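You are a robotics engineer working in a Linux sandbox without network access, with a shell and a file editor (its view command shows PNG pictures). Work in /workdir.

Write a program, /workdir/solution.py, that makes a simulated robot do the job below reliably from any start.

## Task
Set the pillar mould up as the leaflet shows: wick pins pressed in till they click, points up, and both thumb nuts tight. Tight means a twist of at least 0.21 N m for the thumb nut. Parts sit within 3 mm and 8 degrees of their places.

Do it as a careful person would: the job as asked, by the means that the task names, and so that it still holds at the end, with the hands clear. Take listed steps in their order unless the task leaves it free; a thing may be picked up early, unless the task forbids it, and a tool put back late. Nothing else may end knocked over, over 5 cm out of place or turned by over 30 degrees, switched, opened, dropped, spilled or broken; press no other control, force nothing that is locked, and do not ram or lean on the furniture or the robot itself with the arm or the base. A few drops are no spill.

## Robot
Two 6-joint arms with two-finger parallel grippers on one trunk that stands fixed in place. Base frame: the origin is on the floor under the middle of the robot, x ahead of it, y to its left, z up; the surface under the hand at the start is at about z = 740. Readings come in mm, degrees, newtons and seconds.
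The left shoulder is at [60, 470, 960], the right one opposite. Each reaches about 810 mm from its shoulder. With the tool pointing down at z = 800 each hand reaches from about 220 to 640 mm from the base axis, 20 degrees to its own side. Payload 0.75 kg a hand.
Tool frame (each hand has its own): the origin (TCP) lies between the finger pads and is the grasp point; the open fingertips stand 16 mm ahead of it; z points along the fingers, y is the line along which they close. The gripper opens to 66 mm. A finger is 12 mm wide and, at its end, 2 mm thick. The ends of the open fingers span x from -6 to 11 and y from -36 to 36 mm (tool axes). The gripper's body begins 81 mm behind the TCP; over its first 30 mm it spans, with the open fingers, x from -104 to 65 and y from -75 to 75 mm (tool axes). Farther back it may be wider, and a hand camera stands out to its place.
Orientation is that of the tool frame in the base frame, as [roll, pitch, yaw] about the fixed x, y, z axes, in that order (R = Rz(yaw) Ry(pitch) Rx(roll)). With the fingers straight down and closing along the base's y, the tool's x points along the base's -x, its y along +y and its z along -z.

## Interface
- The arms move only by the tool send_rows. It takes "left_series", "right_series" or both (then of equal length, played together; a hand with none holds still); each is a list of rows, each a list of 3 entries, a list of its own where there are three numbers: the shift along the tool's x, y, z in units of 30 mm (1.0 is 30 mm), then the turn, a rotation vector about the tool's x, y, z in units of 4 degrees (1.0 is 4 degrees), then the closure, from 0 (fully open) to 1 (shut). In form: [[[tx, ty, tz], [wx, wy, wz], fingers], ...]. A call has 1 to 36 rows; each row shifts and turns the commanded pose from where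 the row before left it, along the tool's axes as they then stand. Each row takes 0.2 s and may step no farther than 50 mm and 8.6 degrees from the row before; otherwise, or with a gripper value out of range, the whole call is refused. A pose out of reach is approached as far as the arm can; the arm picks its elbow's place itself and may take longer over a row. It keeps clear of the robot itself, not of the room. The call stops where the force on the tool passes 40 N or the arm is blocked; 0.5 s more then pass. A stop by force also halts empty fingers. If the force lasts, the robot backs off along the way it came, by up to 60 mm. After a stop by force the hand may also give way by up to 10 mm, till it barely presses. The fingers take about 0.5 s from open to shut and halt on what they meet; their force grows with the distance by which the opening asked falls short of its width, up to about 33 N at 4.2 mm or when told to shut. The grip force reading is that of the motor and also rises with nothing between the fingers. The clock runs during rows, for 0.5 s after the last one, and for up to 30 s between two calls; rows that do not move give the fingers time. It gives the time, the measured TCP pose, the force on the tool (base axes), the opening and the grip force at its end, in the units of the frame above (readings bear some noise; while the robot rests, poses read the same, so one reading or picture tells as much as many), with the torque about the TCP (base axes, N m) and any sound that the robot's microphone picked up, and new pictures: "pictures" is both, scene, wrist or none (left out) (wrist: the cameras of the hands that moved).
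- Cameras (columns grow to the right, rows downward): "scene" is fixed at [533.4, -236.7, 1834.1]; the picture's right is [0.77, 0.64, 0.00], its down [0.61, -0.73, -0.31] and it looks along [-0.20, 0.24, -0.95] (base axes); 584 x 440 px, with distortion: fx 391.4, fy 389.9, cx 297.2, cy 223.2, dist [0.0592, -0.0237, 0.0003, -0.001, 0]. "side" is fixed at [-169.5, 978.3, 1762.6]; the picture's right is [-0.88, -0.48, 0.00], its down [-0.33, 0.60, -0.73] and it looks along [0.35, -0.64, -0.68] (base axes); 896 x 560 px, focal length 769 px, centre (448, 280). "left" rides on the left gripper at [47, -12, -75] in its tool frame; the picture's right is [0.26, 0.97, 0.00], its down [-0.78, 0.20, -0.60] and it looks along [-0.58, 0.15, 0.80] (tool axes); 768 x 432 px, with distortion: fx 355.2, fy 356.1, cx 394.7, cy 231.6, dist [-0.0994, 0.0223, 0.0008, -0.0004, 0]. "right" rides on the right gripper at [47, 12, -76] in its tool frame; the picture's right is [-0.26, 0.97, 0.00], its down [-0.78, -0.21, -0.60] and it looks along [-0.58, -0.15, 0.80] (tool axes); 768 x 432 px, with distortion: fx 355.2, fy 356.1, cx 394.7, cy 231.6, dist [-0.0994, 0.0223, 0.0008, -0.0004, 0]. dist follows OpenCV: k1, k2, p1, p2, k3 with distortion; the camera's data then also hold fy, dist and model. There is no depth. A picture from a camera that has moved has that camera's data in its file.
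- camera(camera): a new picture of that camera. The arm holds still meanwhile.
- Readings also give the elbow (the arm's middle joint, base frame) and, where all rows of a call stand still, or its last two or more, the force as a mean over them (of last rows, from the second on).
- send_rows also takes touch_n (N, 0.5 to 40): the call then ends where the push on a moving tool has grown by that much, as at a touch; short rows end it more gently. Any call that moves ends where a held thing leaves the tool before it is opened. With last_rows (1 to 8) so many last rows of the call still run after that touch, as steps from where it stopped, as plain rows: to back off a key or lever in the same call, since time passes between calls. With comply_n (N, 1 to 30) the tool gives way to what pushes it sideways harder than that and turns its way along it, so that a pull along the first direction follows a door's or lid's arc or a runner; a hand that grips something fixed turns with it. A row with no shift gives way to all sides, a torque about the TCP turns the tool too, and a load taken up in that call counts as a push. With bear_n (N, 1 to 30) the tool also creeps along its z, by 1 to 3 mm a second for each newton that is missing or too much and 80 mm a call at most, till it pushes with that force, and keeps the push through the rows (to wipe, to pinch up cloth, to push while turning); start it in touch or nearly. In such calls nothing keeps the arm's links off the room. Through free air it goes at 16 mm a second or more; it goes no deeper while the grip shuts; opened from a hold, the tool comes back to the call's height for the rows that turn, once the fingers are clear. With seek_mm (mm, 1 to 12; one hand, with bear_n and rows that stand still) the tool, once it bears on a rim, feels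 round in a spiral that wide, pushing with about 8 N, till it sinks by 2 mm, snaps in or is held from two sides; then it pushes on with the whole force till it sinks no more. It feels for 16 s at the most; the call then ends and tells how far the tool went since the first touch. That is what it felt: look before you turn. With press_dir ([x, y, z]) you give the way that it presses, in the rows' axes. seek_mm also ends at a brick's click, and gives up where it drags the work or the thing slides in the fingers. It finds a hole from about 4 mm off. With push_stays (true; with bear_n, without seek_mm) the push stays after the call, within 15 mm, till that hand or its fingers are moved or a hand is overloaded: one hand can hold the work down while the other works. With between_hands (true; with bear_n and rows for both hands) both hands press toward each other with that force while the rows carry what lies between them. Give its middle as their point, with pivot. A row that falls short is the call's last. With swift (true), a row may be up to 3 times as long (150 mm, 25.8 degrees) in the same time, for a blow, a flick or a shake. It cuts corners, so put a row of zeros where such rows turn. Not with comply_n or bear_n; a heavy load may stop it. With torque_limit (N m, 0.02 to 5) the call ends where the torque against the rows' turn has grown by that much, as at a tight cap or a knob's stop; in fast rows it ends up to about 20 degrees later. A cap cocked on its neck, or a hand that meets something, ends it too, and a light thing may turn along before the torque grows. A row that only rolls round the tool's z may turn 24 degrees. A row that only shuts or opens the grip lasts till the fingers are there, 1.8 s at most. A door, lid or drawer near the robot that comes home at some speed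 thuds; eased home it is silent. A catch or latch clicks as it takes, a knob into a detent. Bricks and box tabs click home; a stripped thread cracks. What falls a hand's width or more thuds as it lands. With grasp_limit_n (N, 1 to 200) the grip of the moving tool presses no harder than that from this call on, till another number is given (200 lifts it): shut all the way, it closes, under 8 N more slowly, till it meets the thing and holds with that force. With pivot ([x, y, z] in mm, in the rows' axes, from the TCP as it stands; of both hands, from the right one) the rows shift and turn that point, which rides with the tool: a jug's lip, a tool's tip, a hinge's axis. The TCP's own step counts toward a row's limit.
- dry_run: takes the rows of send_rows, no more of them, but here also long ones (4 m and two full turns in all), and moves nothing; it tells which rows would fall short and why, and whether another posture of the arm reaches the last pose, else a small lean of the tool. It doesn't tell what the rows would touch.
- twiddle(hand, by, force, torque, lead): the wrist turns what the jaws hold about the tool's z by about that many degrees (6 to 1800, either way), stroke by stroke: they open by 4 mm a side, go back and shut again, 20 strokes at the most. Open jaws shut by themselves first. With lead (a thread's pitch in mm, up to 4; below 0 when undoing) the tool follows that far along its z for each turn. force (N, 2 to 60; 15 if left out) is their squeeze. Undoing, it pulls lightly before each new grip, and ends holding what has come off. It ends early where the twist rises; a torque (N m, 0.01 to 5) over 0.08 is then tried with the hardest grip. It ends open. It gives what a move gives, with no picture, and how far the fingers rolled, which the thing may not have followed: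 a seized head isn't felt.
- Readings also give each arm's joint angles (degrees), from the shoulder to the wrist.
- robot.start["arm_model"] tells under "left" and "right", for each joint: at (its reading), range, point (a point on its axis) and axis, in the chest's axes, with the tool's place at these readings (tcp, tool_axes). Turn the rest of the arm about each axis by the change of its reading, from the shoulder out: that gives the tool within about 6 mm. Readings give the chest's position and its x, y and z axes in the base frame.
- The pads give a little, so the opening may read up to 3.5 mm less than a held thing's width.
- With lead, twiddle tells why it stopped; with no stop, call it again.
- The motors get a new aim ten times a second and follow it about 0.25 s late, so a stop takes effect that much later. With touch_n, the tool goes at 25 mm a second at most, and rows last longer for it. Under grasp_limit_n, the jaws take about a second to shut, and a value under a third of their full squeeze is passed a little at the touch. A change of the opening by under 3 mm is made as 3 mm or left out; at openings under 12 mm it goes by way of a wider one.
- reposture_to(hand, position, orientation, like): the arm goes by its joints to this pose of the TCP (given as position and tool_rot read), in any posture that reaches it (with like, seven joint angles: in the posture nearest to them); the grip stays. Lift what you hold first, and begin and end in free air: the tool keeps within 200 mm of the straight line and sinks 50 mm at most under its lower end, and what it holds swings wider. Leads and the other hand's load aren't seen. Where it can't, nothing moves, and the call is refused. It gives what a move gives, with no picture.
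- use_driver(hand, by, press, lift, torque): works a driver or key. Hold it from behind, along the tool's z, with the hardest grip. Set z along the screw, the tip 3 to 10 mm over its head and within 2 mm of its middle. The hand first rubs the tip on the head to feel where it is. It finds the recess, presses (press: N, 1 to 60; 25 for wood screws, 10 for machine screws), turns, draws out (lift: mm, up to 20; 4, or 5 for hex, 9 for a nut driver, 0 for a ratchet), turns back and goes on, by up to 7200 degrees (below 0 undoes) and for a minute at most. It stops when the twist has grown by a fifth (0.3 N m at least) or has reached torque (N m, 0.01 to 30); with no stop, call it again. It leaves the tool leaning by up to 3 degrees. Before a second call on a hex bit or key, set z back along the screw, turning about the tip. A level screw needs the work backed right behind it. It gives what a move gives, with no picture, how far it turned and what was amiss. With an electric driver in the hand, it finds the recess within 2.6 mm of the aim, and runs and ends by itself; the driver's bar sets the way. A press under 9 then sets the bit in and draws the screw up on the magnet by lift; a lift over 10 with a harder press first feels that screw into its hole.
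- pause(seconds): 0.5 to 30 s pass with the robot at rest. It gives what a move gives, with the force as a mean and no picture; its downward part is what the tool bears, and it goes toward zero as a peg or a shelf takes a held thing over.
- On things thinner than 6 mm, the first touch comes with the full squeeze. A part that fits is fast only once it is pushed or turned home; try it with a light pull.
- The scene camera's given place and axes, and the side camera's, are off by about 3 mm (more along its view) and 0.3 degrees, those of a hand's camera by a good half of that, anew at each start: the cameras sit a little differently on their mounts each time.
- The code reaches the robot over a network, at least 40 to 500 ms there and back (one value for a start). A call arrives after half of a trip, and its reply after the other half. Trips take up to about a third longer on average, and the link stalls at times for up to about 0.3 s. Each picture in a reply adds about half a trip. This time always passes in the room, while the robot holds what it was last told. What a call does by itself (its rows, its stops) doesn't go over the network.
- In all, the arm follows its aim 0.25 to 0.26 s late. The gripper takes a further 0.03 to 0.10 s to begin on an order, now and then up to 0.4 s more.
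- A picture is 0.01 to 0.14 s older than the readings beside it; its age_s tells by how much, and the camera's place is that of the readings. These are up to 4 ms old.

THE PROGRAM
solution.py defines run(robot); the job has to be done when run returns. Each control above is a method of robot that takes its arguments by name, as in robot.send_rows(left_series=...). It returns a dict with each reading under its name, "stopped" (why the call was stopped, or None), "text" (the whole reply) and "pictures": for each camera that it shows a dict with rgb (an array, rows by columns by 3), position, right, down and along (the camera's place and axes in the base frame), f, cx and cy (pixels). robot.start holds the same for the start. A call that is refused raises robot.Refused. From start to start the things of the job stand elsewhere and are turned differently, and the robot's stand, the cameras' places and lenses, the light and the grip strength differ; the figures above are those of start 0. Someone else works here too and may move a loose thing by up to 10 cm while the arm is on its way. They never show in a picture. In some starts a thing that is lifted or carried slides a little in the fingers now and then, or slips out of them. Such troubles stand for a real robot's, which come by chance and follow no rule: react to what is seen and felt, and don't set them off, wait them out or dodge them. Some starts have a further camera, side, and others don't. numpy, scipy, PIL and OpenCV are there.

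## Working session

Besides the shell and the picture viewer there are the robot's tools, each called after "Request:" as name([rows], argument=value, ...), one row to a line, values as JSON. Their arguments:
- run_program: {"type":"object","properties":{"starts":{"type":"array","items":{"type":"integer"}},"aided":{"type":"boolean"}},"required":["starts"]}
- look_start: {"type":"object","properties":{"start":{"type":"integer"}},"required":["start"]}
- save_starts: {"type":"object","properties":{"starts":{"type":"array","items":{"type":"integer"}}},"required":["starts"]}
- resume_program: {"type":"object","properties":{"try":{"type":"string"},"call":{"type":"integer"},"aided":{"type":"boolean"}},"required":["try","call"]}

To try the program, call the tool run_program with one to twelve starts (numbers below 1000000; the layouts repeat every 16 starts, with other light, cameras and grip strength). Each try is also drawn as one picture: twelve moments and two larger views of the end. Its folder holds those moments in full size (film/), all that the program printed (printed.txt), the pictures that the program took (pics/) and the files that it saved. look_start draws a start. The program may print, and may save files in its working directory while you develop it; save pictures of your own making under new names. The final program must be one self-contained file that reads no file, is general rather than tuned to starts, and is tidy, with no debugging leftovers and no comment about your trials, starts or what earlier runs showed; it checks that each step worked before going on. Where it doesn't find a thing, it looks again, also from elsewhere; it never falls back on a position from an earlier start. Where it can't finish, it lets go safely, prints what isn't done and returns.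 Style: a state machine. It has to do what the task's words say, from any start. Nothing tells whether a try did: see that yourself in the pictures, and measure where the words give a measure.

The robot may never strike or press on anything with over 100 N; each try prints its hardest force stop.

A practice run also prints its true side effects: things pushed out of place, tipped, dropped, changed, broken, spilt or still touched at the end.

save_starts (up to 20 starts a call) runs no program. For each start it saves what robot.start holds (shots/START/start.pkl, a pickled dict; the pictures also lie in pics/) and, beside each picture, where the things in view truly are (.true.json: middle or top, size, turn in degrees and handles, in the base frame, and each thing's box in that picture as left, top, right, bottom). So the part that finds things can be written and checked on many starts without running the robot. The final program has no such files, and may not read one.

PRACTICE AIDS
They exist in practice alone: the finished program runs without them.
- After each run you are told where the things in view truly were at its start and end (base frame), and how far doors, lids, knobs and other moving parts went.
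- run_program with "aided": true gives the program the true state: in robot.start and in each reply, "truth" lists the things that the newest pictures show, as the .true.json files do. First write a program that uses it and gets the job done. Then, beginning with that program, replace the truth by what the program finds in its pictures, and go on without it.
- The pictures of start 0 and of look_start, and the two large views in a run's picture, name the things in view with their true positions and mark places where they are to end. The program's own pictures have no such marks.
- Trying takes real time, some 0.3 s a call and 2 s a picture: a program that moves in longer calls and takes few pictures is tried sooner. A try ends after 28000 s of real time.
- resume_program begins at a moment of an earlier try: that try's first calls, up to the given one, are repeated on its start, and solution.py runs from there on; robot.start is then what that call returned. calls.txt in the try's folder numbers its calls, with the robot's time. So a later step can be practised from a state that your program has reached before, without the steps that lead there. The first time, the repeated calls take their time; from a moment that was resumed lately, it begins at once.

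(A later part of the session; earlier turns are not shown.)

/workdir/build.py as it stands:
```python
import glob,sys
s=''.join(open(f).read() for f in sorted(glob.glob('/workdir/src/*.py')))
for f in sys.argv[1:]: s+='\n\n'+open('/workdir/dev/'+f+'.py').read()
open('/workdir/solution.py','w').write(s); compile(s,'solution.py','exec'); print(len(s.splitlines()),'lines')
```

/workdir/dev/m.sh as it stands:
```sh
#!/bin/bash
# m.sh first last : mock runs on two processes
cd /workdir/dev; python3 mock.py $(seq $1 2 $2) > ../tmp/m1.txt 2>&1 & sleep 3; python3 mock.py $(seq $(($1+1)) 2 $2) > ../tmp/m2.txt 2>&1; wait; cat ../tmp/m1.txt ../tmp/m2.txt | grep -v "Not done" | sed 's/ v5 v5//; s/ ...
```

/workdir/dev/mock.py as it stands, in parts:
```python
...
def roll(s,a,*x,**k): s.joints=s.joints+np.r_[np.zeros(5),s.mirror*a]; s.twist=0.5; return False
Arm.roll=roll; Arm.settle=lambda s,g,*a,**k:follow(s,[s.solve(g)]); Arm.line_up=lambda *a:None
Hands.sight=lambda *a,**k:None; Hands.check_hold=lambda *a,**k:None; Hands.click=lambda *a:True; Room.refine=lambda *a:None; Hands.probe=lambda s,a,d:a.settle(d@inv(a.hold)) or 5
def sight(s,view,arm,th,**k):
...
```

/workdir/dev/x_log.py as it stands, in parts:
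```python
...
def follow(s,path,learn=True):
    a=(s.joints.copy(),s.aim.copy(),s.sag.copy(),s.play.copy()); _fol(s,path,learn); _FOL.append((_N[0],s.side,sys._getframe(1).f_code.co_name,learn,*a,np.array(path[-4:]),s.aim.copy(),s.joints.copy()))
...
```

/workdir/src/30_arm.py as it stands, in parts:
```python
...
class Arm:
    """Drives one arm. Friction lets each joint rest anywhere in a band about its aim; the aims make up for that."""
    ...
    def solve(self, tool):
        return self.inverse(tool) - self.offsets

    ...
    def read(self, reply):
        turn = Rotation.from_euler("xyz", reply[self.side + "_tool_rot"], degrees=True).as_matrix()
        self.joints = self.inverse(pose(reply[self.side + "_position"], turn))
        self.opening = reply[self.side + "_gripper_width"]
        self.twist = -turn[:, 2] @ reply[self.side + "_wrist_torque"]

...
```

```bash
cd /workdir && cat src/30_arm.py src/47_fallen.py
```

```text
# ---------------------------------------------------------------- one arm

DOWN = np.diag([-1.0, 1.0, -1.0])
UPPER_ARM, FOREARM, HAND = np.array([59.55, 0.0, 300.0]), 300.0, 199.7
JOINT_RANGE = np.array([[-170, 170], [-95, 68], [36, 165], [-165, 165], [8, 122], [-168, 168]])
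JOINT_PLAY = np.array([0.3, 2.1, 0.8, 0.3, 0.3, 0.35])
JOINT_STIFFNESS = np.radians([130.0, 130.0, 231.0, 30.0, 70.0, 15.0])
FULL_OPENING, ARM_SPAN = 66.0, 578.0


class Trouble(Exception):
    """A step did not work."""


class Arm:
    """Drives one arm. Friction lets each joint rest anywhere in a band about its aim; the aims make up for that."""

    def __init__(self, robot, side):
        self.robot, self.side = robot, side
        self.mirror = 1 if side == "right" else -1
        self.shoulder = np.array([60.0, -470.0 * self.mirror, 960.0])
        self.offsets = np.zeros(6)
        self.sag, self.play = np.array([0, 0.5, 0, 0, 0, 0]), JOINT_PLAY.copy()
        self.closure, self.load, self.hold, self.clicked = 0.0, None, None, False
        self.read(robot.start)
        self.aim = self.joints.copy()
        self.mount = inv(self.tool) @ View(robot.start["pictures"][side]).place

    def links(self, joints):
        """The elbow, the wrist and the tool's pose."""
        turn = rot_z(self.mirror * joints[0]) @ rot_y(joints[1])
        elbow = self.shoulder + turn @ UPPER_ARM
        turn = turn @ rot_y(joints[2])
        wrist = elbow + FOREARM * turn[:, 2]
        turn = turn @ rot_z(self.mirror * joints[3]) @ rot_y(joints[4]) @ rot_z(self.mirror * joints[5])
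        return elbow, wrist, pose(wrist + HAND * turn[:, 2], turn)

    def forward(self, joints):
        return self.links(joints)[2]

    def inverse(self, tool):
        """Joint angles for a pose; the elbow comes out straight where the pose is too far."""
        wrist = tool[:3, 3] - HAND * tool[:3, 2] - self.shoulder
        upper, crank = norm(UPPER_ARM), np.arctan2(UPPER_ARM[0], UPPER_ARM[2])
        bend = np.arccos(np.clip((wrist @ wrist - upper ** 2 - FOREARM ** 2) / (2 * upper * FOREARM), -1, 1))
        lean = np.arctan2(norm(wrist[:2]), wrist[2]) - np.arctan2(FOREARM * np.sin(bend), upper + FOREARM * np.cos(bend))
        rest = (rot_z(bearing(wrist)) @ rot_y(np.degrees(lean + bend))).T @ tool[:3, :3]
        return np.array([self.mirror * bearing(wrist), np.degrees(lean - crank), np.degrees(bend + crank),
                         self.mirror * bearing(rest[:2, 2]), np.degrees(np.arccos(np.clip(rest[2, 2], -1, 1))),
                         self.mirror * bearing((-rest[2, 0], rest[2, 1]))])

    def solve(self, tool):
        return self.inverse(tool) - self.offsets

    def reaches(self, tool, margin=0.0):
        """Whether the joints get to a pose with so many degrees to spare, and the hand is then off the robot's body."""
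        joints = self.solve(tool)
        within = (joints > JOINT_RANGE[:, 0] + margin * np.array([1, 1, 2, 1, 1, 1])) & (joints < JOINT_RANGE[:, 1] - margin)
        return bool(within.all() and tool[0, 3] > 150 and norm((tool[:3, 3] - self.shoulder)[:2]) > 150)

    def jacobian(self, joints):
        """Shift (mm) and turn (degrees) of the tool for a degree of each joint."""
        here = self.forward(joints)
        moved = [self.forward(joints + 0.01 * step) for step in np.eye(6)]
        return np.array([np.r_[there[:3, 3] - here[:3, 3], rotvec(there[:3, :3] @ here[:3, :3].T)] for there in moved]).T / 0.01

    @property
    def tool(self):
        return self.forward(self.joints + self.offsets)

    @property
    def cargo(self):
        return self.load and (self.load.model, self.hold)

    def bulk(self):
        """The corners of the fingers, the gripper with its camera, and the links."""
        joints, cube = [self.shoulder - 100 * Z_AXIS, *self.links(self.joints)[:2]], box(*[(-50, 50)] * 3)
        return ([apply(self.tool, solid.corners) for solid in fingers(self.opening) + GRIPPER]
                + [apply(self.tool @ self.mount, cube)] + [np.vstack([a + cube, b + cube]) for a, b in zip(joints, joints[1:])])

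    def read(self, reply):
        turn = Rotation.from_euler("xyz", reply[self.side + "_tool_rot"], degrees=True).as_matrix()
        self.joints = self.inverse(pose(reply[self.side + "_position"], turn))
        self.opening = reply[self.side + "_gripper_width"]
        self.twist = -turn[:, 2] @ reply[self.side + "_wrist_torque"]

    def send_rows(self, rows, **options):
        """Tells whether all rows were run."""
        for first in range(0, len(rows), 36):
            series, start, goal = rows[first:first + 36], self.tool, self.forward(self.aim)
            reply = self.robot.send_rows(**{self.side + "_series": series}, **options)
            self.read(reply)
            self.clicked |= bool(re.search("heard.*(snap|click)", reply["text"]))
            stopped = reply["stopped"] or "out of reach" in reply["text"]
            for shift, turn, _ in series:
                goal = goal @ pose(np.multiply(shift, 30), rot(np.multiply(turn, 4)))
            self.aim = self.joints.copy() if stopped else self.inverse(goal)
            if self.load and not self.holds(self.load.model.width):
                thing, self.load = self.load, None
                thing.lose((start + self.tool)[:3, 3] / 2, fallen=True)
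                raise Trouble("the %s slipped out" % thing.model.name)
            if stopped:
                return False
        return True

    def holds(self, width):
        return -min(0.7 * width, 4.5) < self.opening - width < 2 + 0.15 * width

    def send(self, aims):
        """Runs through joint aims, a row or more for each."""
        rows, last = [], self.forward(self.aim)
        for aim in aims:
            goal = self.forward(aim)
            twist = twist_of(inv(last) @ goal)
            count = int(max(norm(twist[:3]) / 48, norm(twist[3:]) / 8.4)) + 1
            for step in range(count):
                shift = rot(-twist[3:] * step / count) @ twist[:3] / count
                rows.append([(shift / 30).tolist(), (twist[3:] / count / 4).tolist(), self.closure])
            last = goal
        if not self.send_rows(rows):
            raise Trouble("the %s arm was stopped" % self.side)

    def roll(self, angle, step, **options):
        """Turns the last joint alone, clockwise as seen along the fingers."""
        count = int(abs(angle) / step) + 1
        return self.send_rows([[[0, 0, 0], [0, 0, turn / 4], self.closure] for turn in [float(angle) / count] * count + [0]], **options)

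    def follow(self, path, learn=True):
        """Moves the joints along a path, taking up each joint's play before it has to turn."""
        start = last = self.joints
        lean = np.clip(2 * (self.aim + self.sag - self.joints) / self.play, -0.6, 0.6)
        aims = []
        for joints in path:
            lean, before = np.where(np.abs(joints - last) > 0.01, np.sign(joints - last), lean), lean
            if not aims and (np.abs(lean - before) * self.play).max() > 1:
                aims.append(last - self.sag + 0.4 * lean * self.play)
            aims.append(joints - self.sag + 0.5 * lean * self.play)
            last = joints
        self.send(aims + aims[-1:])
        if learn:
            miss = (self.joints - last) * (np.abs(lean) == 1)
            if np.abs(last - start).max() > 4:
                self.sag += miss
            else:
                self.sag += 0.5 * miss
                self.play = np.clip(self.play - 0.2 * lean * miss, 0.6 * JOINT_PLAY, 1.7 * JOINT_PLAY)

    def nudge(self, goal, point=(0, 0, 0), slack=(0.3, 0.3, 1.0, 0.6, 0.6, 0.4)):
        """A small correction of the tool's point, by those joints that are worth the risk of moving them."""
        tool, slopes = self.tool, self.jacobian(self.joints + self.offsets)
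        slopes[:3] += np.cross(np.radians(slopes[3:].T), tool[:3, :3] @ point).T
        slopes /= np.array(slack)[:, None]
        error = np.r_[apply(goal, point) - apply(tool, point), rotvec(goal[:3, :3] @ tool[:3, :3].T)] / slack
        lean = self.aim + self.sag - self.joints
        options = []
        for used in itertools.product((0, 1), repeat=6):
            step = np.linalg.lstsq(slopes * used, error, rcond=None)[0] * used
            doubt = np.where(step * lean < 0, 0.05 + 0.06 * self.play, 0.04) * used
            options.append((norm(error - slopes @ step) ** 2 + norm(slopes * doubt) ** 2, step))
        self.follow([self.joints + min(options[1:], key=lambda option: option[0])[1]])

    def glide(self, goal, step=15.0, learn=True):
        """Moves the tool along a straight line."""
        start = self.tool
        twist = twist_of(inv(start) @ goal)
        count = int(max(norm(twist[:3]) / step, norm(twist[3:]) / 6)) + 1
        self.follow([self.solve(start @ from_twist(twist * (k + 1) / count)) for k in range(count)], learn)

    def settle(self, goal, point=(0, 0, 0), across=0.6, along=1.5, tries=8):
        """Nudges the tool's point to within so many mm of its goal, sideways and in height."""
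        for _ in range(tries):
            miss = apply(goal, point) - apply(self.tool, point)
            if norm(miss[:2]) < across and abs(miss[2]) < along and norm(twist_of(inv(goal) @ self.tool)[3:]) < 1:
                return True
            self.nudge(goal, point, (across / 2, across / 2, along / 2, 0.5, 0.5, 0.4))
        return False

    def swung(self, tool, point, height):
        """The pose that the tool gets when the shoulder alone brings its point to this height."""
        joints = self.inverse(tool)
        for _ in range(3):
            spot = apply(self.forward(joints), point)
            joints[1] += np.degrees((spot[2] - height) / norm((spot - self.shoulder)[:2]))
        return self.forward(joints)

    def line_up(self, goal, point, floor, across, turn):
        """Nudges the tool's point, above floor, till a swing of the shoulder alone takes it to goal."""
        for _ in range(10):
            above = self.swung(goal, point, max(apply(self.tool, point)[2], floor))
            lean, twist = np.split(np.abs(twist_of(inv(above) @ self.tool)[3:]), [2])
            if norm(apply(above, point) - apply(self.tool, point)) < across and norm(lean) < 0.8 and twist < turn:
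                break
            self.nudge(above, point, (across / 2, across / 2, 1, 0.5, 0.5, turn / 2))

    def swing(self, point, *heights):
        """Lowers the tool's point by the shoulder alone, which adds no side play. Tells the height that it got to."""
        self.follow([self.solve(self.swung(self.tool, point, height)) for height in heights], False)
        return apply(self.tool, point)[2]

    def touch_down(self, goal, height):
        """Lowers the tool from a height above goal till it rests on something. Tells whether that is about at goal."""
        origin, level = np.zeros(3), goal[2, 3]
        self.glide(self.swung(goal, origin, level + height), 6)
        self.line_up(goal, origin, level + height - 3, 0.8, 1.0)
        for aim in level + np.arange(height - 6, -15, -3):
            if self.swing(origin, aim) > aim + 5:
                break
        self.press(self.tool, 0.5)
        return abs(self.tool[2, 3] - level) < 11

    def press(self, goal, force):
        """Pushes down on what the tool rests on, and keeps the tool over goal."""
        joints = self.solve(at_height(goal, self.tool[2, 3]))
        slopes = self.jacobian(joints)
        torque = -force * np.degrees(slopes[2]) / 1000
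        lean = np.clip(np.linalg.solve(slopes, [0, 0, -20, 0, 0, 0]), -1, 1) * (force > 0)
        aim = joints - self.sag + 0.5 * lean * self.play + torque / JOINT_STIFFNESS
        self.send([(self.aim + aim) / 2, aim, aim])

    def grip(self, opening):
        self.closure, self.load = float(np.clip(1 - opening / FULL_OPENING, 0, 1)), None
        self.send([self.aim] * 2)

    def look(self):
        """A picture of the hand's camera, with the camera's corrected place."""
        view = View(self.robot.camera(camera=self.side)["pictures"][self.side], self.bulk()[:4])
        view.place = self.tool @ self.mount
        return view


# ---------------------------------------------------------------- finding a part that has fallen

SIGNS = {PIN: [THIN], BAR: [BLUE], WASHER: [WHITE], NUT: [YELLOW], **{tube: [STEEL, DARK] for tube in TUBES.values()}}
VIEW_SPREAD = np.diag([2, 2, 2, 0.5, 0.5, 0.5]) ** 2


class Hunt:
    """Looks for a part, which may lie anyhow, in pictures that a hand has taken from several sides."""

    def __init__(self, room, arm, views, thing):
        self.room, self.arm, self.views, self.thing, self.part = room, arm, views, thing, thing.model
        chart, self.ballots = Chart(views, room.things, list(self.look_alikes()), 11), []
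        for view, shade, mask in zip(chart.views, chart.shades, chart.masks):
            sign = np.nan_to_num(np.max([colour_share(shade, colour) for colour in SIGNS[self.part]], 0) * mask)
            sign = cv2.GaussianBlur(cv2.dilate(sign, np.ones((7, 7))), (0, 0), 2.5) - 0.4
            self.ballots.append((view, np.where(np.isnan(mask), np.maximum(sign, 0), sign)))

    def look_alikes(self):
        """Corners of the known solids and edges that may hide the part or be taken for it."""
        for thing in self.room.things:
            for solid in thing.model.solids:
                corners = apply(thing.place, solid.corners)
                if isinstance(thing.model, Part) or solid.centre[2] > 40 or DARK in SIGNS[self.part]:
                    yield corners
                elif THIN in SIGNS[self.part]:
                    steps = np.linspace(*corners[solid.edges.T], 5)
                    yield from np.stack([steps[:-1], steps[1:]], 2).reshape(-1, 2, 3)

    def votes(self, points):
        """By how many views points are seen in the part's colour, less those that see them otherwise."""
        inside = np.all((points[..., :2] > self.room.bounds[0]) & (points[..., :2] < self.room.bounds[1]), -1)
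        return inside * sum(cv2.remap(ballot, view.project(apply(inv(view.place), points)).astype(np.float32), None, cv2.INTER_LINEAR)
                            for view, ballot in self.ballots)

    def lines(self, near):
        """Votes, middles and directions of the best lines that are as long as the part."""
        side, rng, found = np.arange(-260, 261, 4), np.random.default_rng(0), []
        grid = (box(side, side, np.arange(-4, 130, 4)) + (*near[:2], TABLE)).reshape(len(side), -1, 3)
        votes, length = self.votes(grid), np.ptp(self.part.cloud, axis=0).max()
        points, odds = grid[votes > 0.7], votes[votes > 0.7] ** 4
        if not len(points):
            return found
        middles, ways = rng.choice(points, 20000, p=odds / odds.sum()), unit(rng.normal(size=(20000, 3)) * (1, 1, 0.6))
        steps = np.linspace(-0.5, 0.5, 21)[:, None] * length
        scores = self.votes(middles[:, None] + ways[:, None] * steps).mean(1)
        while scores.max() > 0.4 and len(found) < 12:
            first = scores.argmax()
            line = np.r_[middles[first], ways[first] * length / 2]
            for spread in (length / 6, 8, 6, 4, 3, 2):
                tries = rng.normal(line, spread, (1500, 6))
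                score = self.votes(tries[:, None, :3] + unit(tries[:, None, 3:]) * steps).mean(1)
                line = tries[np.argsort(-score)[:40]].mean(0)
            scores[np.linalg.norm(middles - middles[first], axis=1) < 20 + length / 8] = 0
            if all(norm(line[:3] - middle) > 12 for _, middle, _ in found):
                found.append((score.max(), line[:3], unit(line[3:])))
        return sorted(found, key=lambda line: -line[0])

    def guesses(self, middle, way):
        """Poses that the part may have along such a line."""
        part, across = self.part, unit(np.cross(Z_AXIS, way))
        if part in (BAR, PIN):
            return [pose(middle, np.c_[way, across, np.cross(way, across)] @ rot_y(90 * (part is PIN))) @ pose(-part.centre)]
        return [pose((*middle[:2], level), rot_z(yaw)) @ part.rest(lean) for level in self.room.levels(middle)[-2:]
                for lean in part.leans for yaw in np.arange(0, 360 if lean % 180 else part.period, 15)]

    def agree(self, place, slack):
        """Fits each view on its own. Gives the share of the outline that shows, and the pose that suits all views."""
        self.thing.put(place, fallen=True)
        fits = [self.room.match(view, self.arm, self.thing, place, 10, (0, -slack, slack), slack) for view in self.views]
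        self.thing.put(None, fallen=True)
        weights = [fit.share ** 4 * inv(fit.spread + VIEW_SPREAD) + 1e-4 * np.eye(6) for fit in fits]
        pulls = [weight @ twist_of(inv(place) @ view.place @ fit.pose) for weight, view, fit in zip(weights, self.views, fits)]
        share = sum(fit.count for fit in fits) / sum(len(fit.hits) + 2 for fit in fits)
        return share, place @ from_twist(np.linalg.solve(sum(weights), sum(pulls)))

    def find(self, near):
        """The part's pose, or None."""
        found = [(0, None)]
        for votes, *line in self.lines(near)[:4]:
            rated = [(0, place) for place in self.guesses(*line)]
            for slack, keep in ((6, 4), (3, 3), (0.5, 1)):
                rated = sorted((self.agree(place, slack) for _, place in rated), key=lambda result: -result[0])[:keep]
            found += [(share + 0.15 * votes, place) for share, place in rated if share > 0.55]
            if found[-1][0] > 1.05:
                break
        score, place = max(found, key=lambda result: result[0])
        return place if score > 0.85 else None
```

```bash
cd /workdir && cat src/40_room.py src/10_models.py
```

```text
# ---------------------------------------------------------------- the things on the table, and ways between them

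class Thing:
    """A thing that stands on the table, rides on a carrier, or has fallen. It has no seat while its place is not known."""

    def __init__(self, model, seat=None, carrier=None):
        self.model, self.home, self.last_seen = model, seat, None
        self.put(seat, carrier)

    def put(self, seat, carrier=None, fallen=False):
        self.seat, self.carrier, self.fallen = seat, carrier, fallen
        self.foot = TABLE + (seat[2, 3] if carrier else 0)

    def lay(self, place):
        if lean_of(place) < 6 and abs(place[2, 3] - TABLE) < 6:
            self.put(at_height(levelled(place), TABLE))
        else:
            self.put(place, fallen=True)

    def lose(self, last_seen, fallen):
        self.put(None, fallen=fallen)
        self.last_seen = last_seen

    @property
    def known(self):
        return (self.carrier or self).seat is not None

    @property
    def place(self):
        return self.carrier.place @ self.seat if self.carrier else self.seat

    @place.setter
    def place(self, place):
        self.seat = inv(self.carrier.place) @ place if self.carrier else place

    @property
    def position(self):
        return self.place[:3, 3]

    @property
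    def middle(self):
        return apply(self.place, self.model.centre)

    @property
    def resting(self):
        return self.place if self.fallen else levelled(self.place)


def gap(a_b, solids_a, cloud_b, solids_b):
    """Distance between two groups of solids, with b's edges given as points."""
    cloud, corners = apply(a_b, cloud_b), apply(inv(a_b), np.vstack([solid.corners for solid in solids_a]))
    return min([solid.distance(cloud).min() for solid in solids_a] + [solid.distance(corners).min() for solid in solids_b])


def pointing(yaw, tilt=0.0):
    """Tool axes: the fingers point down, and by tilt towards the heading yaw, away from the camera's side."""
    return rot_z(yaw) @ rot_y(-tilt) @ DOWN


class Room:
    """What is known about the things, and moves of an arm that keep clear of them."""

    def __init__(self):
        self.inventory = [Thing(model) for model in (LEAFLET, BASE, BOARD, BLOCK, *TUBES.values())]
        self.leaflet, self.base, self.board, self.block = self.inventory[:4]
        self.inventory += [Thing(part, pose(at), holder) for holder in (self.board, self.block) for part, at in STOCK[holder.model]]
        self.bounds = None

    @property
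    def things(self):
        return [thing for thing in self.inventory if thing.known]

    def of(self, *models):
        return [thing for thing in self.things if thing.model in models]

    def spare(self, part):
        return [thing for thing in self.of(part) if thing.carrier is not self.base]

    def levels(self, point):
        """The heights that a part at about this point may rest on, from the lowest up."""
        column = np.linspace((*point[:2], TABLE), point + 15 * Z_AXIS, 40)
        tops = [thing.foot + solid.corners[:, 2].max() for thing in self.things for solid in thing.model.solids
                if solid.distance(apply(inv(thing.place), column)).min() < 6]
        return [TABLE] + sorted(top for top in tops if top < point[2] + 15)

    def clearance(self, arm, tool, jaws, ignore=(), load=None):
        """Distance of the forearm, the gripper and a load (model, pose in the tool) from everything else."""
        elbow, wrist, _ = arm.links(arm.inverse(tool))
        forearm = np.linspace(elbow, wrist, 5)
        groups = [(tool, jaws + GRIPPER, 260.0)]
        if load:
            groups.append((tool @ load[1], load[0].solids, load[0].radius + 30))
        least = 100.0
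        for place, solids, radius in groups:
            least = min(least, *(apply(place, solid.corners)[:, 2].min() - TABLE for solid in solids))
            for thing in self.things:
                if thing not in ignore and norm(thing.position - place[:3, 3]) < radius + thing.model.radius:
                    least = min(least, gap(inv(place) @ thing.place, solids, thing.model.cloud, thing.model.solids))
                    if thing.model is LEAFLET:
                        least = min(least, thing.model.solids[0].distance(apply(inv(thing.place), forearm)).min() - 45)
        return least

    def routes(self, arm, goal):
        """Ever wider ways to goal, as lists of joint angles."""
        def above(tool, height, back):
            inward = unit((arm.shoulder - tool[:3, 3]) * (1, 1, 0))
            tool = pose(inward * back) @ raised(tool, max(height - tool[2, 3], 0))
            for _ in range(20):
                if arm.solve(tool)[2] < JOINT_RANGE[2, 0]:
                    tool = pose(inward * 8) @ tool
            return arm.solve(tool)

        low = min(arm.tool[2, 3], goal[2, 3])
        if norm(goal[:2, 3] - arm.tool[:2, 3]) < 30:
            yield [arm.joints, arm.solve(goal)]
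        else:
            low = max(low, TABLE + POST_TOP + 15 + max(16, arm.load.model.grip if arm.load else 0))
        for back, height in itertools.product((0, 70, 140), np.arange(low, max(1100, low + 50), 40)):
            yield [arm.joints, above(arm.tool, height, back), above(goal, height, back), arm.solve(goal)]

    def travel(self, arm, goal, margin=18.0):
        jaws, ends = fingers(arm.opening), np.array([arm.tool[:3, 3], goal[:3, 3]])
        best, best_path = margin / 3, None
        for route in self.routes(arm, goal):
            path = np.vstack([np.linspace(a, b, int(np.abs((b - a) / (1.5, 1.5, 2, 3, 3, 3.5)).max()) + 2)[1:]
                              for a, b in zip(route, route[1:])])
            least = margin
            for joints in path[np.argsort(np.arange(len(path)) % 5, kind="stable")]:
                tool = arm.forward(joints + arm.offsets)
                allowance = max(0.0, margin - 0.3 * np.linalg.norm(ends - tool[:3, 3], axis=1).min())
                least = min(least, self.clearance(arm, tool, jaws, [arm.load], arm.cargo) + allowance)
                if least <= best:
                    break
            if least > best:
                best, best_path = least, path
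            if best >= margin:
                break
        if best_path is None:
            raise Trouble("no clear way for the %s arm" % arm.side)
        for _, leg in itertools.groupby(best_path[::-1][::2][::-1], lambda joints: norm(arm.forward(joints)[:3, 3] - ends[1]) < 55):
            arm.follow(list(leg))

    def riders(self, thing):
        """The parts on the base, which count as a part of it when it is looked for."""
        return [rider for rider in self.things if thing is self.base is rider.carrier]

    def marks(self, thing):
        plain = [rider for rider in self.riders(thing) if rider.model in (BAR, *TUBES.values())]
        return thing.model.marks + [rider.model.marks[0].moved(rider.seat) for rider in plain]

    def covers(self, view, arm, target):
        """Every solid that may hide the target in this view, with its pose in the camera's frame."""
        cam_room, riders = inv(view.place), self.riders(target)
        found = [(inv(arm.mount), solid) for solid in fingers(arm.opening)]
        for thing in self.things:
            place = inv(arm.mount) @ arm.hold if thing is arm.load else cam_room @ thing.place
            found += [(None, solid.moved(thing.seat)) if thing in riders else (None if thing is target else place, solid)
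                      for solid in thing.model.solids]
        return found

    def match(self, view, arm, thing, place, radius, turns, lean, pivot=np.eye(4)):
        """The best fit of a thing near a place, after a level shift and turn. Its lean may change by about so much."""
        marks, covers, middle = self.marks(thing), self.covers(view, arm, thing), pose(thing.model.centre, place[:3, :3].T)
        start = sweep(view, inv(view.place) @ place, marks, covers, radius, turns, 2.0 if radius < 15 else 3.0, pivot @ middle)
        return fit_outline(view, start, marks, covers, start, (6, 6, 1.4 + lean / 3, lean, lean, 4), (7, 4, 2.5, 2.5), middle)

    def sight(self, view, arm, thing, radius=10.0, turns=(0,), pivot=np.eye(4), share=0.6):
        """Finds a thing near its known place, and notes where it is. Tells how well it fits, or 0."""
        fit, known, lean = Fit(None), at_height(thing.resting, thing.foot), 0.3
        if thing.fallen:
            known, lean, radius, turns, share = thing.place, 1.5, 14.0, range(-6, 7, 2), 0.55
        elif thing.model is PIN:
            return self.sight_pin(view, arm, thing)
        for rise in (0, -4, 4):
            other = self.match(view, arm, thing, raised(known, rise), radius, turns, lean, pivot)
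            fit = other if other.good(fit.share + 0.05) else fit
            if fit.good(0.88):
                break
        if not fit.good(share):
            return 0
        thing.place = view.place @ fit.pose
        return fit.share + fit.only([0]).share

    def refine(self, view, arm, thing, marks, slack):
        """Corrects a thing's place by a little, if enough of the marks shows."""
        start = inv(view.place) @ thing.place
        fit = fit_outline(view, start, marks, self.covers(view, arm, thing), start, slack, (5, 2.5, 2.5))
        if fit.good(0.6, 12):
            thing.place = view.place @ fit.pose

    def sight_pin(self, view, arm, pin):
        """Finds a pin that leans in its hole in the block."""
        covers, prior = self.covers(view, arm, pin), inv(view.place) @ pin.place
        mouth, fits = pose((0, 0, 26)), []
        for lean in [np.zeros(3), *ring(3, 0, 4)]:
            start = sweep(view, prior @ mouth @ pose(rotation=rot(lean)) @ inv(mouth), PIN.marks, covers, 4, pixels=2.0)
            fits.append(fit_outline(view, start, PIN.marks, covers, prior, (1.5, 1.5, 1, 2, 2, 0.01), (9, 6, 4, 2.5), mouth))
        fit = max(fits, key=lambda fit: fit.share + 0.05 * (fit is fits[0]))
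        if fit.good():
            pin.place = view.place @ fit.pose
        return fit.good()

    def check_point(self, view, arm, pin):
        """Tells whether a lying pin has its point at the supposed end. If not, notes that it lies the other way round."""
        def taper(place):
            shares = []
            for shift in np.arange(-10, 10, 0.5):
                outline = Outline(view, inv(view.place) @ place @ pose((0, 0, shift)), [PIN_POINT], covers, 1.0)
                if len(outline.points) < 15:
                    return 0.6
                offsets, strength = outline.edges(view, 4)
                shares.append(np.mean(np.exp(-(offsets / 1.5) ** 2) * (strength > 5)))
            return max(shares)

        covers = [cover for cover in self.covers(view, arm, pin) if cover[0] is not None]
        supposed = pin.place
        pin.place = max(supposed, supposed @ pose(2 * PIN.centre, rot_y(180)), key=taper)
        return pin.place is supposed

    def identify(self, view, arm, things, place):
        """Notes which of the things, if any, stands at about this place."""
        results = []
        for thing in things:
            before, turns = thing.seat, range(-12, 13, 3) if thing.model.period >= 180 else np.arange(0, thing.model.period, 7.5)
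            thing.put(place)
            results.append((self.sight(view, arm, thing, 24, turns, share=thing.model.plainness), thing.place, thing))
            thing.put(before)
        share, place, thing = max(results, key=lambda result: result[0])
        if share:
            thing.put(place)


# ---------------------------------------------------------------- the things and the gripper

TABLE = 740.0
DARK, WHITE, STEEL, THIN = (-0.33, -0.33, -0.33), (0.1, 0.2, 0.7), "steel", "thin"
RED, BLUE, WOOD, YELLOW = (0.7, -0.35, -0.35), (-0.6, 0.0, 0.4), (0.8, 0.0, -1.0), (0.25, 0.25, -1.0)


def fingers(opening):
    """The two finger ends and their mounts, in the tool frame."""
    end = np.vstack([box((-1.8, 8.1), (0, 1.9), [15.7]), box((-19.9, 17.8), (5, 26.2), [-35.3])])
    mount = np.vstack([box((-20, 18), (5, 27), [-35]), box((-26, 27), (6, 33), [-47]), box((-30, 33), (6.5, 33), [-62])])
    return [Shape((corners + (0, opening / 2, 0)) * (1, side, 1), DARK) for corners in (end, mount) for side in (-1, 1)]


PLATE_TOP, SEAT_TOP, SHOULDER, POST_TOP = 18.0, 30.0, 103.5, 139.0
SEAT_X = {"square": -72.0, "round": 0.0, "hexagonal": 72.0}
POST_X = (-122.0, 122.0)
SECTION = {"square": (4, 45.0), "round": (48, 0.0), "hexagonal": (6, 30.0)}
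SEAT_RADIUS = {"square": 18.9, "round": 21.9, "hexagonal": 20.9}


def section(kind, levels, x=0.0):
    """A prism with a tube's cross-section; the levels give the distance from its axis to its walls."""
    sides, phase = SECTION[kind]
    return prism([(radius / np.cos(np.pi / sides), z) for radius, z in levels], sides=sides, phase=phase, x=x)


PLATE = Shape(box((-145, 145), (-44.9, 44.9), (0, 16.8)), DARK, (16.7, 20))
SEATS = {kind: Shape(section(kind, [(radius, 18.6), (radius, 27.2), (radius - 3, 30.4)], SEAT_X[kind]), RED)
         for kind, radius in SEAT_RADIUS.items()}
BORES = {kind: Shape(ring(2.2, 27.4, 24, x=x), (-0.7, 0, 0)) for kind, x in SEAT_X.items()}
PILLARS = [Shape(prism([(8.9, PLATE_TOP), (8.9, SHOULDER)], x=x), None, (50, 200)) for x in POST_X]
STUDS = [Shape(prism([(4, SHOULDER), (4, 137.8), (3, POST_TOP)], x=x), None, (118, 200)) for x in POST_X]


GRIPPER = [Shape(box((-104, 65), (-75, 75), (-200, -81))), Shape(box((-35, 70), (-68, 68), (-81, -60)))]


class Model:
    """A kind of thing: the solids that it fills and the outlines that it is known by.

    It looks the same after a turn by period. Seen whole, at least the share plainness of its outline shows.
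    """

    def __init__(self, name, solids, marks, period=360.0, plainness=0.75):
        self.name, self.solids, self.marks, self.period, self.plainness = name, solids, marks, period, plainness
        points = np.vstack([np.linspace(a, b, int(norm(b - a) / 6) + 2)
                            for solid in solids for a, b in solid.corners[solid.edges]])
        self.cloud = points[np.unique((points / 3).round(), axis=0, return_index=True)[1]]
        self.radius = np.linalg.norm(points, axis=1).max()
        self.height = points[:, 2].max()
        self.centre = self.height / 2 * Z_AXIS


class Part(Model):
    """A kind of part that goes onto the base.

    It is held at the height grip, across width, by a tool that leans by up to tilt, and comes free of its holder
    at lift. At entry above its site it meets its guide, which forgives leeway. Before that it hovers, at least by
    headway higher, and so high that the hand's camera sees past it for the length shade.
    After a fall, its axis may lean by about any of leans.
    """

    def __init__(self, name, solids, faces, period, grip, width, tilt, lift, entry, leeway, headway=18.0, shade=0.0, leans=(0, 90)):
        super().__init__(name, solids, faces + solids[:1], period, 0.55)
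        self.grip, self.width, self.tilt, self.lift = grip, width, tilt, lift
        self.entry, self.leeway, self.headway, self.shade, self.leans = entry, leeway, headway, shade, leans

    def rest(self, lean):
        """Its pose when it lies on the x-y plane with this lean, and its centre over the origin."""
        place = pose(rotation=rot_y(lean)) @ pose(-self.centre)
        return raised(place, -apply(place, self.cloud)[:, 2].min()) if lean else np.eye(4)

    def hover(self, tilt):
        return self.entry + max(self.headway, self.shade / np.tan(np.radians(max(tilt, 0) + 18.5)))


BASE = Model("base", [PLATE, *SEATS.values(), *PILLARS, *STUDS], [*SEATS.values(), *BORES.values(), PLATE, *PILLARS, *STUDS])
TUBES = {kind: Part(kind + " tube", [Shape(section(kind, [(radius + 2.5, 0), (radius + 2.5, 85)]))],
                    [Shape(section(kind, [(radius + 0.45, z)])[::order], DARK) for z, order in ((85, 1), (0, -1))],
                    period=max(360 / SECTION[kind][0], 15), grip=78, width=2 * radius + 5, tilt=0, lift=20, entry=12, leeway=3, headway=111)
         for kind, radius in SEAT_RADIUS.items()}
PIN = Part("wick pin", [Shape(prism([(2, 0), (2, 104), (0.6, 110)], sides=16))], [],
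           period=15, grip=64, width=4, tilt=15, lift=38, entry=12, leeway=2, shade=35)
PIN_ENDS = [Shape(PIN.solids[0].corners, None, heights) for heights in ((-1, 40), (76, 111))]
PIN_POINT = Shape(PIN.solids[0].corners, None, (104, 111))
BAR = Part("bridge bar", [Shape(box((-138, 138), (-11, 11), (0, 10)), None, (0, 0))],
           [Shape([(-138, -11, 10), (138, -11, 10), (138, 11, 10), (-138, 11, 10)], BLUE)]
           + [Shape(ring(2.75, 10, x=x)) for x in SEAT_X.values()] + [Shape(ring(4.6, 10, x=x)) for x in POST_X],
           period=180, grip=12, width=22, tilt=25, lift=25, entry=35.5, leeway=1.3, headway=24, leans=(0,))
WASHER = Part("washer", [Shape(prism([(11.1, 0), (11.1, 4)]))], [Shape(ring(4.45, 4))],
              period=15, grip=14, width=22, tilt=40, lift=20, entry=25.5, leeway=1.3, shade=15, leans=(0, 28))
NUT = Part("thumb nut", [Shape(prism([(14.65, 5), (14.65, 16)]), YELLOW), Shape(prism([(8, 0), (8, 5)], sides=12))],
           [Shape(ring(4.2, 16)), Shape(ring(4.2, 0)[::-1])],
           period=15, grip=16, width=29, tilt=40, lift=22, entry=14.5, leeway=1.1, shade=19, leans=(0, 28, 90, 180))
NUT_START, NUT_HOME = 124.5, 117.5
PIN_X, PIN_DROP = (-50.0, 0.0, 50.0), 14.0
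BRICK = Shape(box((-79.8, 79.8), (-24.7, 24.7), (0, 34)), WOOD)
BLOCK = Model("pin block", [BRICK], [BRICK] + [Shape(ring(4, 34, x=x), DARK) for x in PIN_X], 180)
PLANK = Shape(box((-110, 110), (-75, 75), (0, 12)), WOOD)
PEG_X = {WASHER: (-81.0, -27.0), NUT: (27.0, 81.0)}
BOARD = Model("parts board", [PLANK] + [Shape(box((x - 8, x + 8), (15, 72), (12, 26))) for x in (-95, 95)]
              + [Shape(prism([(6, 12), (6, 22)], sides=8, x=x, y=-40)) for xs in PEG_X.values() for x in xs], [PLANK])
PAGE = Shape(np.vstack([box((-210, 210), (-99, -98), [6]), box((-210, 210), (47, 48), [265])]), WHITE)
LEAFLET = Model("leaflet", [Shape(np.vstack([box((-210, 210), (-100, 97), [0]), PAGE.corners]))], [PAGE])
STOCK = {BLOCK: [(PIN, (x, 0, 8)) for x in PIN_X],
         BOARD: [(BAR, (0, 45, 26))] + [(part, (x, -40, 22)) for part, xs in PEG_X.items() for x in xs]}
```

```bash
cd /workdir/dev && python3 - <<'E'
from sub import *
s=open('mock.py').read()
s=s.replace("Arm.line_up=lambda *a:None\n","Arm.line_up=lambda *a:None; Arm.touch_down=lambda s,g,h:follow(s,[s.solve(g)]) or True\n")
open('mock.py','w').write(s)
E
cat lib.py | head -40; cat x_slip.py x_w1.py x_w2.py x_w3.py; cat x_log.py; cat s.sh g.sh
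```

```text
import sys,os,pickle,time,glob; os.system('cd /workdir && cp solution.py tmp/keep.py; python3 build.py x_layouts x_setup >/dev/null && cp solution.py tmp/sol.py; cp tmp/keep.py solution.py; rm -f tmp/a.png'); sys.path.insert(0,'/workdir/tmp')
from sol import *
np.set_printoptions(suppress=True,linewidth=200,precision=2)
PARTS={p.name:p for p in [PIN,BAR,WASHER,NUT,*TUBES.values()]}
def load_hold(f):
    d=pickle.load(open(f,'rb')); v=View.__new__(View); v.rgb=cv2.imdecode(d['rgb'],1).astype(np.float32); v.size=np.array([768,432]); v.focal,v.middle,v.dist,v.blurred=d['focal'],d['middle'],d['dist'],{}; v.place=d['tool']@d['mount']; return d,v
def montage(ims,cols):
    H,W=max(i.shape[0] for i in ims),max(i.shape[1] for i in ims); M=np.zeros(((len(ims)+cols-1)//cols*H,cols*W,3),np.uint8)
    for k,i in enumerate(ims): M[k//cols*H:k//cols*H+i.shape[0],k%cols*W:k%cols*W+i.shape[1]]=i
    cv2.imwrite('/workdir/tmp/a.png',M)
def crop(v,c,w,h,s,label='',pts=(),col=(0,255,0)):
    x,y=int(c[0]-w/2),int(c[1]-h/2); im=cv2.warpAffine(v.rgb[:,:,::-1].astype(np.uint8),np.array([[s,0,s*(0.5-x)-0.5],[0,s,s*(0.5-y)-0.5]],float),(int(w*s),int(h*s)),flags=cv2.INTER_CUBIC)
    for p in pts: cv2.circle(im,(int(s*(p[0]+0.5-x)),int(s*(p[1]+0.5-y))),1,col,-1)
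    cv2.putText(im,label,(2,12),0,0.4,(0,255,255),1); return im
MODELS={m.name:m for m in [*PARTS.values(),BASE,BOARD,BLOCK,LEAFLET]}
def unpack(d):
    v=View.__new__(View); v.rgb=cv2.imdecode(d['rgb'],1).astype(np.float32); v.size=np.array(v.rgb.shape[1::-1]); v.focal,v.middle,v.dist,v.blurred=d['focal'],d['middle'],d['dist'],{}; v.place=d['place']; v.robot_parts=d['robot_parts']; return v
def load_drop(f):
    d=pickle.load(open(f,'rb')); d['views']=[unpack(v) for v in d['views']]; d['id']=f.split('/')[-2].replace('_start',':')[1:]+'/'+f[-6:-4]; return d
# lets parts fall on their first way to the base, to exercise the recovery
_DROP={'row':None,'done':[],'rng':None}; _sr=Arm.send_rows
def _send_rows(s,rows,**o):
    k=_DROP['row']
    if k is None or not s.load or len(rows)<6: return _sr(s,rows,**o)
    k=int(k*min(len(rows),31)); _DROP['row']=None
    rows=[r[:2]+[float(np.clip(1-(s.load.model.width+5)/66,0,1))] if k<=i<k+2 else r for i,r in enumerate(rows+[[[0,0,0],[0,0,0],1.0]]*5)][:k+5]
    return _sr(s,rows,**o)
Arm.send_rows=_send_rows
_jf=Job.fit
def _job_fit(s):
    m=s.move.thing.model
    if _DROP['rng'] is None: _DROP['rng']=np.random.default_rng(int(abs(s.hands.left.offsets.sum()*1e5)))
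    if re.search(WHICH,m.name) and s.move.thing not in _DROP['done'] and _DROP['rng'].uniform()<CHANCE: _DROP['row']=_DROP['rng'].uniform(0.3,0.9); s.troubles-=1
    _DROP['done'].append(s.move.thing)
    return _jf(s)
Job.fit=_job_fit
_os=Job.open_steps
Job.open_steps=lambda s:_os(s) if any(re.search(WHICH,x.part.name) and not x.done for st in s.steps[:5] for x in st) else []
WHICH,CHANCE='pin|tube',0.75
WHICH,CHANCE='bar|washer|nut',0.9
WHICH,CHANCE='.',0.5
import pickle,sys,time
np.set_printoptions(suppress=True,linewidth=200,precision=2)
_LOG=open('log.txt','w'); _N=[0]; _STATE={'truth':None}
def note(*a): print(_N[0],*a,file=_LOG,flush=True)
def _chain():
    f=sys._getframe(2); n=[]
    while f and f.f_code.co_name!='run': n.append(f.f_code.co_name); f=f.f_back
    return '<'.join([x for x in n if x not in('send','send_rows','_send_rows','follow','wrapped')][:3])
class Spy:
    def __init__(s,robot): s.r=robot; s.start=robot.start; s.Refused=robot.Refused; s.n=0
    def __getattr__(s,name):
        def call(**kw):
            r=getattr(s.r,name)(**kw); _N[0]+=1
            if r.get('truth'): _STATE['truth']=r['truth']
            if name=='camera' and kw['camera']=='scene': pickle.dump(r['pictures']['scene'],open('scene.pkl' if _N[0]<9 else 'scene_%04d.pkl'%_N[0],'wb'))
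            if name=='camera': note('camera',kw['camera'],_chain()); return r
            side=kw.get('hand') or ('left' if 'left_series' in kw else 'right')
            extra=[l for l in r['text'].split('\n') if l and not l.startswith(('t:','left_','right_','chest','picture','truth','stops so')) and 'joints allow' not in l]
            note(_chain(),side[0],'t%.0f'%r['t'],np.array(r[side+'_position']),'F',np.array(r[side+'_wrist_force']).round(),'T',r[side+'_wrist_torque'][2],'w',r[side+'_gripper_width'],int(r[side+'_finger_force']),' | '.join(extra)[:300])
            return r
        return call
_fit=fit_outline
def _draw(view,f,shapes,covers):
    if not hasattr(view,'im'): view.im=cv2.resize(view.rgb[:,:,::-1].astype(np.uint8),None,fx=2,fy=2,interpolation=cv2.INTER_CUBIC); view.n=_N[0]
    for p in (Outline(view,f.pose,shapes,covers,4).pixels+0.5)*2-0.5: cv2.circle(view.im,(int(round(p[0])),int(round(p[1]))),1,(0,255,0) if f.share>0.6 else (255,0,255),-1)
    cv2.imwrite('fit_%04d.jpg'%view.n,view.im[::-1,::-1],[cv2.IMWRITE_JPEG_QUALITY,85])
def fit_outline(view,start,shapes,covers,prior,*a,**k):
    f=_fit(view,start,shapes,covers,prior,*a,**k); who=sys._getframe(1).f_code.co_name; who=sys._getframe(2).f_code.co_name if who=='match' else who; f.shapes,f.covers=shapes,covers
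    if who not in('sight','calibrate','refine','sight_pin') or view.size[0]!=768: return f
    th=sys._getframe(1).f_locals.get('thing')
    note('   fit',th.model.name if th else who,'%.2f'%f.share,f.count,'d',twist_of(inv(prior)@f.pose).round(1)); _draw(view,f,shapes,covers)
    return f
_ch=Hands.check_hold
def _check_hold(s,arm,view,*a,**k):
    h=arm.hold; pickle.dump(dict(rgb=cv2.imencode('.png',view.rgb.astype(np.uint8))[1],focal=view.focal,middle=view.middle,dist=view.dist,mount=arm.mount,hold=h,opening=arm.opening,name=arm.load.model.name,tool=arm.tool),open('hold_%04d.pkl'%_N[0],'wb'))
    f=_ch(s,arm,view,*a,**k); _draw(view,Fit(inv(arm.mount)@arm.hold,f.hits),PIN_ENDS if arm.load.model is PIN else f.shapes,f.covers); g=(0,0,arm.load.model.grip-8)
    note('   hold',arm.load.model.name,'%.2f'%f.share,f.count,'slid',(apply(arm.hold,g)-apply(h,g)).round(1),rotvec(arm.hold[:3,:3]@h[:3,:3].T).round(1)); return f
Hands.check_hold=_check_hold
def tru(name,near=None):
    T=[t for t in _STATE['truth'] or [] if name in t['name']]
    if near is not None: T=sorted(T,key=lambda t:norm(np.array(t['centre'][:2])-near[:2]))[:1]
    return [(t['centre'],t['yaw'],t['tilt']) for t in T]
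def _traced(cls,name,show):
    f=getattr(cls,name)
    def wrapped(s,*a,**k):
        r=f(s,*a,**k); note('##',name,*show(s,r,*a)); return r
    setattr(cls,name,wrapped)
def _tilt(g): return round(float(np.degrees(np.arccos(-g[2,2]))))
_traced(Job,'choose',lambda s,r:(r.name,s.next_pull and np.array(s.next_pull)) if r.name=='PULL' else (r.name,s.move.arm.side,s.move.thing.model.name,'tilt',_tilt(s.move.take),s.site.seat[0,3] if s.site else (s.spot[:3,3].round(),round(lean_of(s.spot)),round(s.move.take[2,3]))) if r.name=='PICK' else (r.name,))
def _miss(arm,door):
    f=sys._getframe(1)
    while 'seen' not in f.f_locals: f=f.f_back
    return rot_z(-yaw_of(arm.tool))@((arm.tool@arm.hold)[:3,3]-f.f_locals['seen'][:3,3])
_traced(Hands,'probe',lambda s,r,arm,door:(arm.load.model.name,'tilt',_tilt(arm.tool),_miss(arm,door)))
_traced(Hands,'sink',lambda s,r,arm,door:(r,_miss(arm,door)))
_traced(Hands,'click',lambda s,r,arm,door:(r,_miss(arm,door)))
_traced(Hands,'fit',lambda s,r,*a:(r,))
_traced(Hands,'set_down',lambda s,r,*a:())
_traced(Hands,'pull',lambda s,r,base,*a:(r,base.position,'%.1f'%yaw_of(base.place),tru('base')))
_traced(Job,'search',lambda s,r:(s.room.bounds.round().tolist(),[(t.model.name[:5],*np.r_[t.position[:2],yaw_of(t.place)].round().astype(int).tolist()) for t in s.room.things if not t.carrier]))
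_traced(Hands,'calibrate',lambda s,r,arm,base:(arm.side,r,arm.offsets))
_traced(Hands,'tighten',lambda s,r,arm,nut:(arm.side,))
_traced(Hands,'wring',lambda s,r,arm,room:('%.2f'%r,))
_FOL=[]; _fol=Arm.follow
def follow(s,path,learn=True):
    a=(s.joints.copy(),s.aim.copy(),s.sag.copy(),s.play.copy()); _fol(s,path,learn); _FOL.append((_N[0],s.side,sys._getframe(1).f_code.co_name,learn,*a,np.array(path[-4:]),s.aim.copy(),s.joints.copy()))
Arm.follow=follow
_print=print
def print(*a,**k):
    _print(*a,**k)
    if not k: note('## !!',*a)
def run(robot):
    try: Job(Spy(robot)).run()
    finally: pickle.dump(_FOL,open('follow.pkl','wb'))
def pack(v): return dict(rgb=cv2.imencode('.png',v.rgb.astype(np.uint8))[1],focal=v.focal,middle=v.middle,dist=v.dist,place=v.place,robot_parts=v.robot_parts)
def snap(R,arm,th,views,**k): return dict(views=[pack(v) for v in views],name=th.model.name,index=R.inventory.index(th),side=arm.side,mount=arm.mount,offsets=arm.offsets,opening=arm.opening,bounds=R.bounds,state=[(o.seat,o.carrier and R.inventory.index(o.carrier),o.fallen) for o in R.inventory],truth=_STATE['truth'],**k)
_hf=Hunt.find
def _find(s,near):
    pickle.dump(snap(s.room,s.arm,s.thing,s.views,near=near),open('hunt_%04d.pkl'%_N[0],'wb')); p=_hf(s,near)
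    note('## hunt',s.part.name,*(('none',) if p is None else (apply(p,s.part.centre).round(),'lean',round(lean_of(p)),tru(s.part.name.split()[0],apply(p,s.part.centre))))); return p
Hunt.find=_find
_cp=Room.check_point
def _check_point(s,view,arm,pin):
    pickle.dump(snap(s,arm,pin,[view]),open('point_%04d.pkl'%_N[0],'wb')); r=_cp(s,view,arm,pin); note('## point',r); return r
Room.check_point=_check_point
#!/bin/bash
# s.sh RUN : one-paragraph summary of each run folder matching RUN
for d in $(ls -d /workdir/runs/$1*); do echo -n "$(basename $d): "; grep "##" $d/log.txt | python3 -c "
import sys,re
o=[]
for l in sys.stdin:
    n,_,k,*r=l.split(); r=' '.join(r)
    if k=='probe':
        m=r.replace('wick ','').replace('bridge ','').replace('thumb ','')[:3]+(lambda t:t if int(t)>4 else '')(re.search(r'tilt (\d+)',r)[1])
        if o and o[-1][-1]=='.': o[-1]+='.'
        else: o.append(n+':'+m+'.')
    elif k=='fit': o[-1]=o[-1][:-1].replace('.','-')+('' if 'True' in r else ' NOFIT@'+n)
    elif k=='pull': o.append(n+':P')
    elif k=='tighten': o.append(n+':T'+r.split()[-1]*(len(r.split())>1))
    elif k=='wring': o.append(r)
    elif k=='hunt': o.append(n+':HUNT'+(re.findall(r'lean (\d+)',r)+['?'])[0])
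    elif k=='point': o.append('pt'+r[0])
    elif k=='set_down': o.append(n+':down')
    elif k=='!!': o.append('['+n+' '+r[:60].replace(' is not where it was','?')+']')
print(*o)"; done
#!/bin/bash
# g.sh RUN from to : compact log lines
f=$(ls -d /workdir/runs/*$1 | tail -1)/log.txt
awk -v a=$2 -v b=$3 '$1>=a && $1<=b' $f | grep -v " camera " | sed -E 's/ +/ /g; s/\[ /[/g; s/\. / /g; s/\.\]/]/g; s/ t[0-9]+//' | cut -c1-${4:-170}
```

```bash
cd /workdir && time bash dev/m.sh 0 15
```

```text
0 25s pins tubes P-122/-60/30 P-122/-105/180 Rbar0 Rwas0 Rwas15 Rnut0 Rnut15 T T OK [345.   9. 129.]
2 27s P122/-60/15 P-122/15/120 pins Lsqu0 Lrou0 Lhex5 P122/-15/165 Rbar0 Rwas0 Rwas20 Rnut0 Rnut20 T T OK [373. -42. -90.]
4 55s P122/-45/90 P-122/-105/180 pins Lrou0 Lhex0 Lsqu60>580,300 Lsqu0 P-122/-45/30 P-122/0/135 Rbar0 Rwas0 Rwas30 Rnut0 Rnut30 T T OK [392. -10.  86.]
6 64s Lsqu0>480,400 Lrou10>600,400 P-122/30/120 P-122/0/195 Lpin0 Lpin0 Lpin5 Lsqu0 Lrou0 P122/0/135 P122/0/75 P122/-30/105 Rhex0 P-122/60/60 P122/-60/150 Rbar0 Rwas0 Rwas0 Rnut0 Rnut0 T T OK [ 411. -220.  -96.]
8 44s Lhex0>500,460 P-122/0/195 pins tubes P122/-75/225 P122/0/45 Rbar0 Rwas0 Rwas30 Rnut0 Rnut30 T T OK [347.   1. -95.]
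10 54s P-122/30/90 P122/-90/135 pins Lsqu0 Lrou0 Rhex0>480,-120 P122/45/195 Rhex0 P-122/90/90 Rbar0 Rwas0 Rwas25 Rnut0 Rnut25 T T OK [ 351.  -28. -100.]
12 72s Lrou0>420,400 Lhex0>480,480 P122/-75/240 P122/-45/45 P-122/-90/180 P122/75/15 P-122/60/15 P122/15/135 pins tubes P-122/0/120 P-122/-30/60 P-122/0/165 Rbar0 Rwas0 Rwas0 Rnut0 Rnut0 T T OK [ 392. -197.   91.]
14 20s P122/-15/60 P122/0/195 pins Lhex0 Lsqu5 Lrou20>440,160 Lrou0 P-122/0/225 Rbar0 Rwas0 Rwas0 Rnut0 Rnut0 T T OK [ 344. -142.   96.]
1 80s Lsqu0>420,420 P122/90/165 P122/15/120 Lpin5 Lpin10 Lpin10 Lsqu0 Lrou0 Rhex0>520,-180 P-122/-30/105 P-122/0/240 Rhex0 P-122/15/60 Rbar0 Rwas0 Rwas0 Rnut0 Rnut0 T T OK [ 405. -216.   84.]
3 76s P-122/-30/45 P122/60/30 P122/105/90 pins tubes P-122/60/120 P122/105/75 Rbar10 Rwas0 Rwas45 Rnut0 Rnut45 T T OK [386.  32.  73.]
5 34s Lrou0>580,440 P122/-90/45 P122/-90/210 P-122/-90/150 P122/0/120 pins Lrou0 Lhex0 Lsqu40>600,440 Lsqu0 P-122/-15/150 Rbar15 Rwas0 Rwas40 Rnut0 Rnut40 T T OK [402.  20.  89.]
7 59s Lsqu0>480,120 P122/-60/45 P-122/-75/150 P122/-105/90 P-122/15/60 P-122/-15/60 Lpin0 Lpin0 Lpin5 Lsqu0 Lrou0 Lhex15 P122/-15/120 Rbar0 Rwas0 Rwas0 Rnut0 Rnut0 T T OK [ 259. -113.  -86.]
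9 13s pins tubes P122/15/210 Rbar0 Rwas0 Rwas30 Rnut0 Rnut30 T T OK [326.  23. -87.]
11 32s P-122/30/195 Lpin0 Lpin5 Lpin10 tubes P122/30/240 P-122/105/180 Rbar0 Rwas0 Rwas0 Rnut0 Rnut0 T T OK [362. -83. -53.]
13 35s P122/-75/90 P-122/-105/195 pins Lrou0 Lhex0 Lsqu15 P-122/60/150 P122/120/75 P122/60/30 P-122/0/195 Rbar0 Rwas0 Rwas0 Rnut0 Rnut0 T T OK [ 361. -163.   84.]
15 14s P-122/-15/30 pins Lsqu0 Lhex5 Lrou20>600,360 Lrou0 P122/-30/240 Rbar0 Rwas0 Rwas0 Rnut0 Rnut0 T T OK [ 302. -107.  -92.]
real	6m5.871s
user	10m59.920s
sys	0m37.934s
```

```bash
cd /workdir && python3 build.py x_log
```

```text
2123 lines
```

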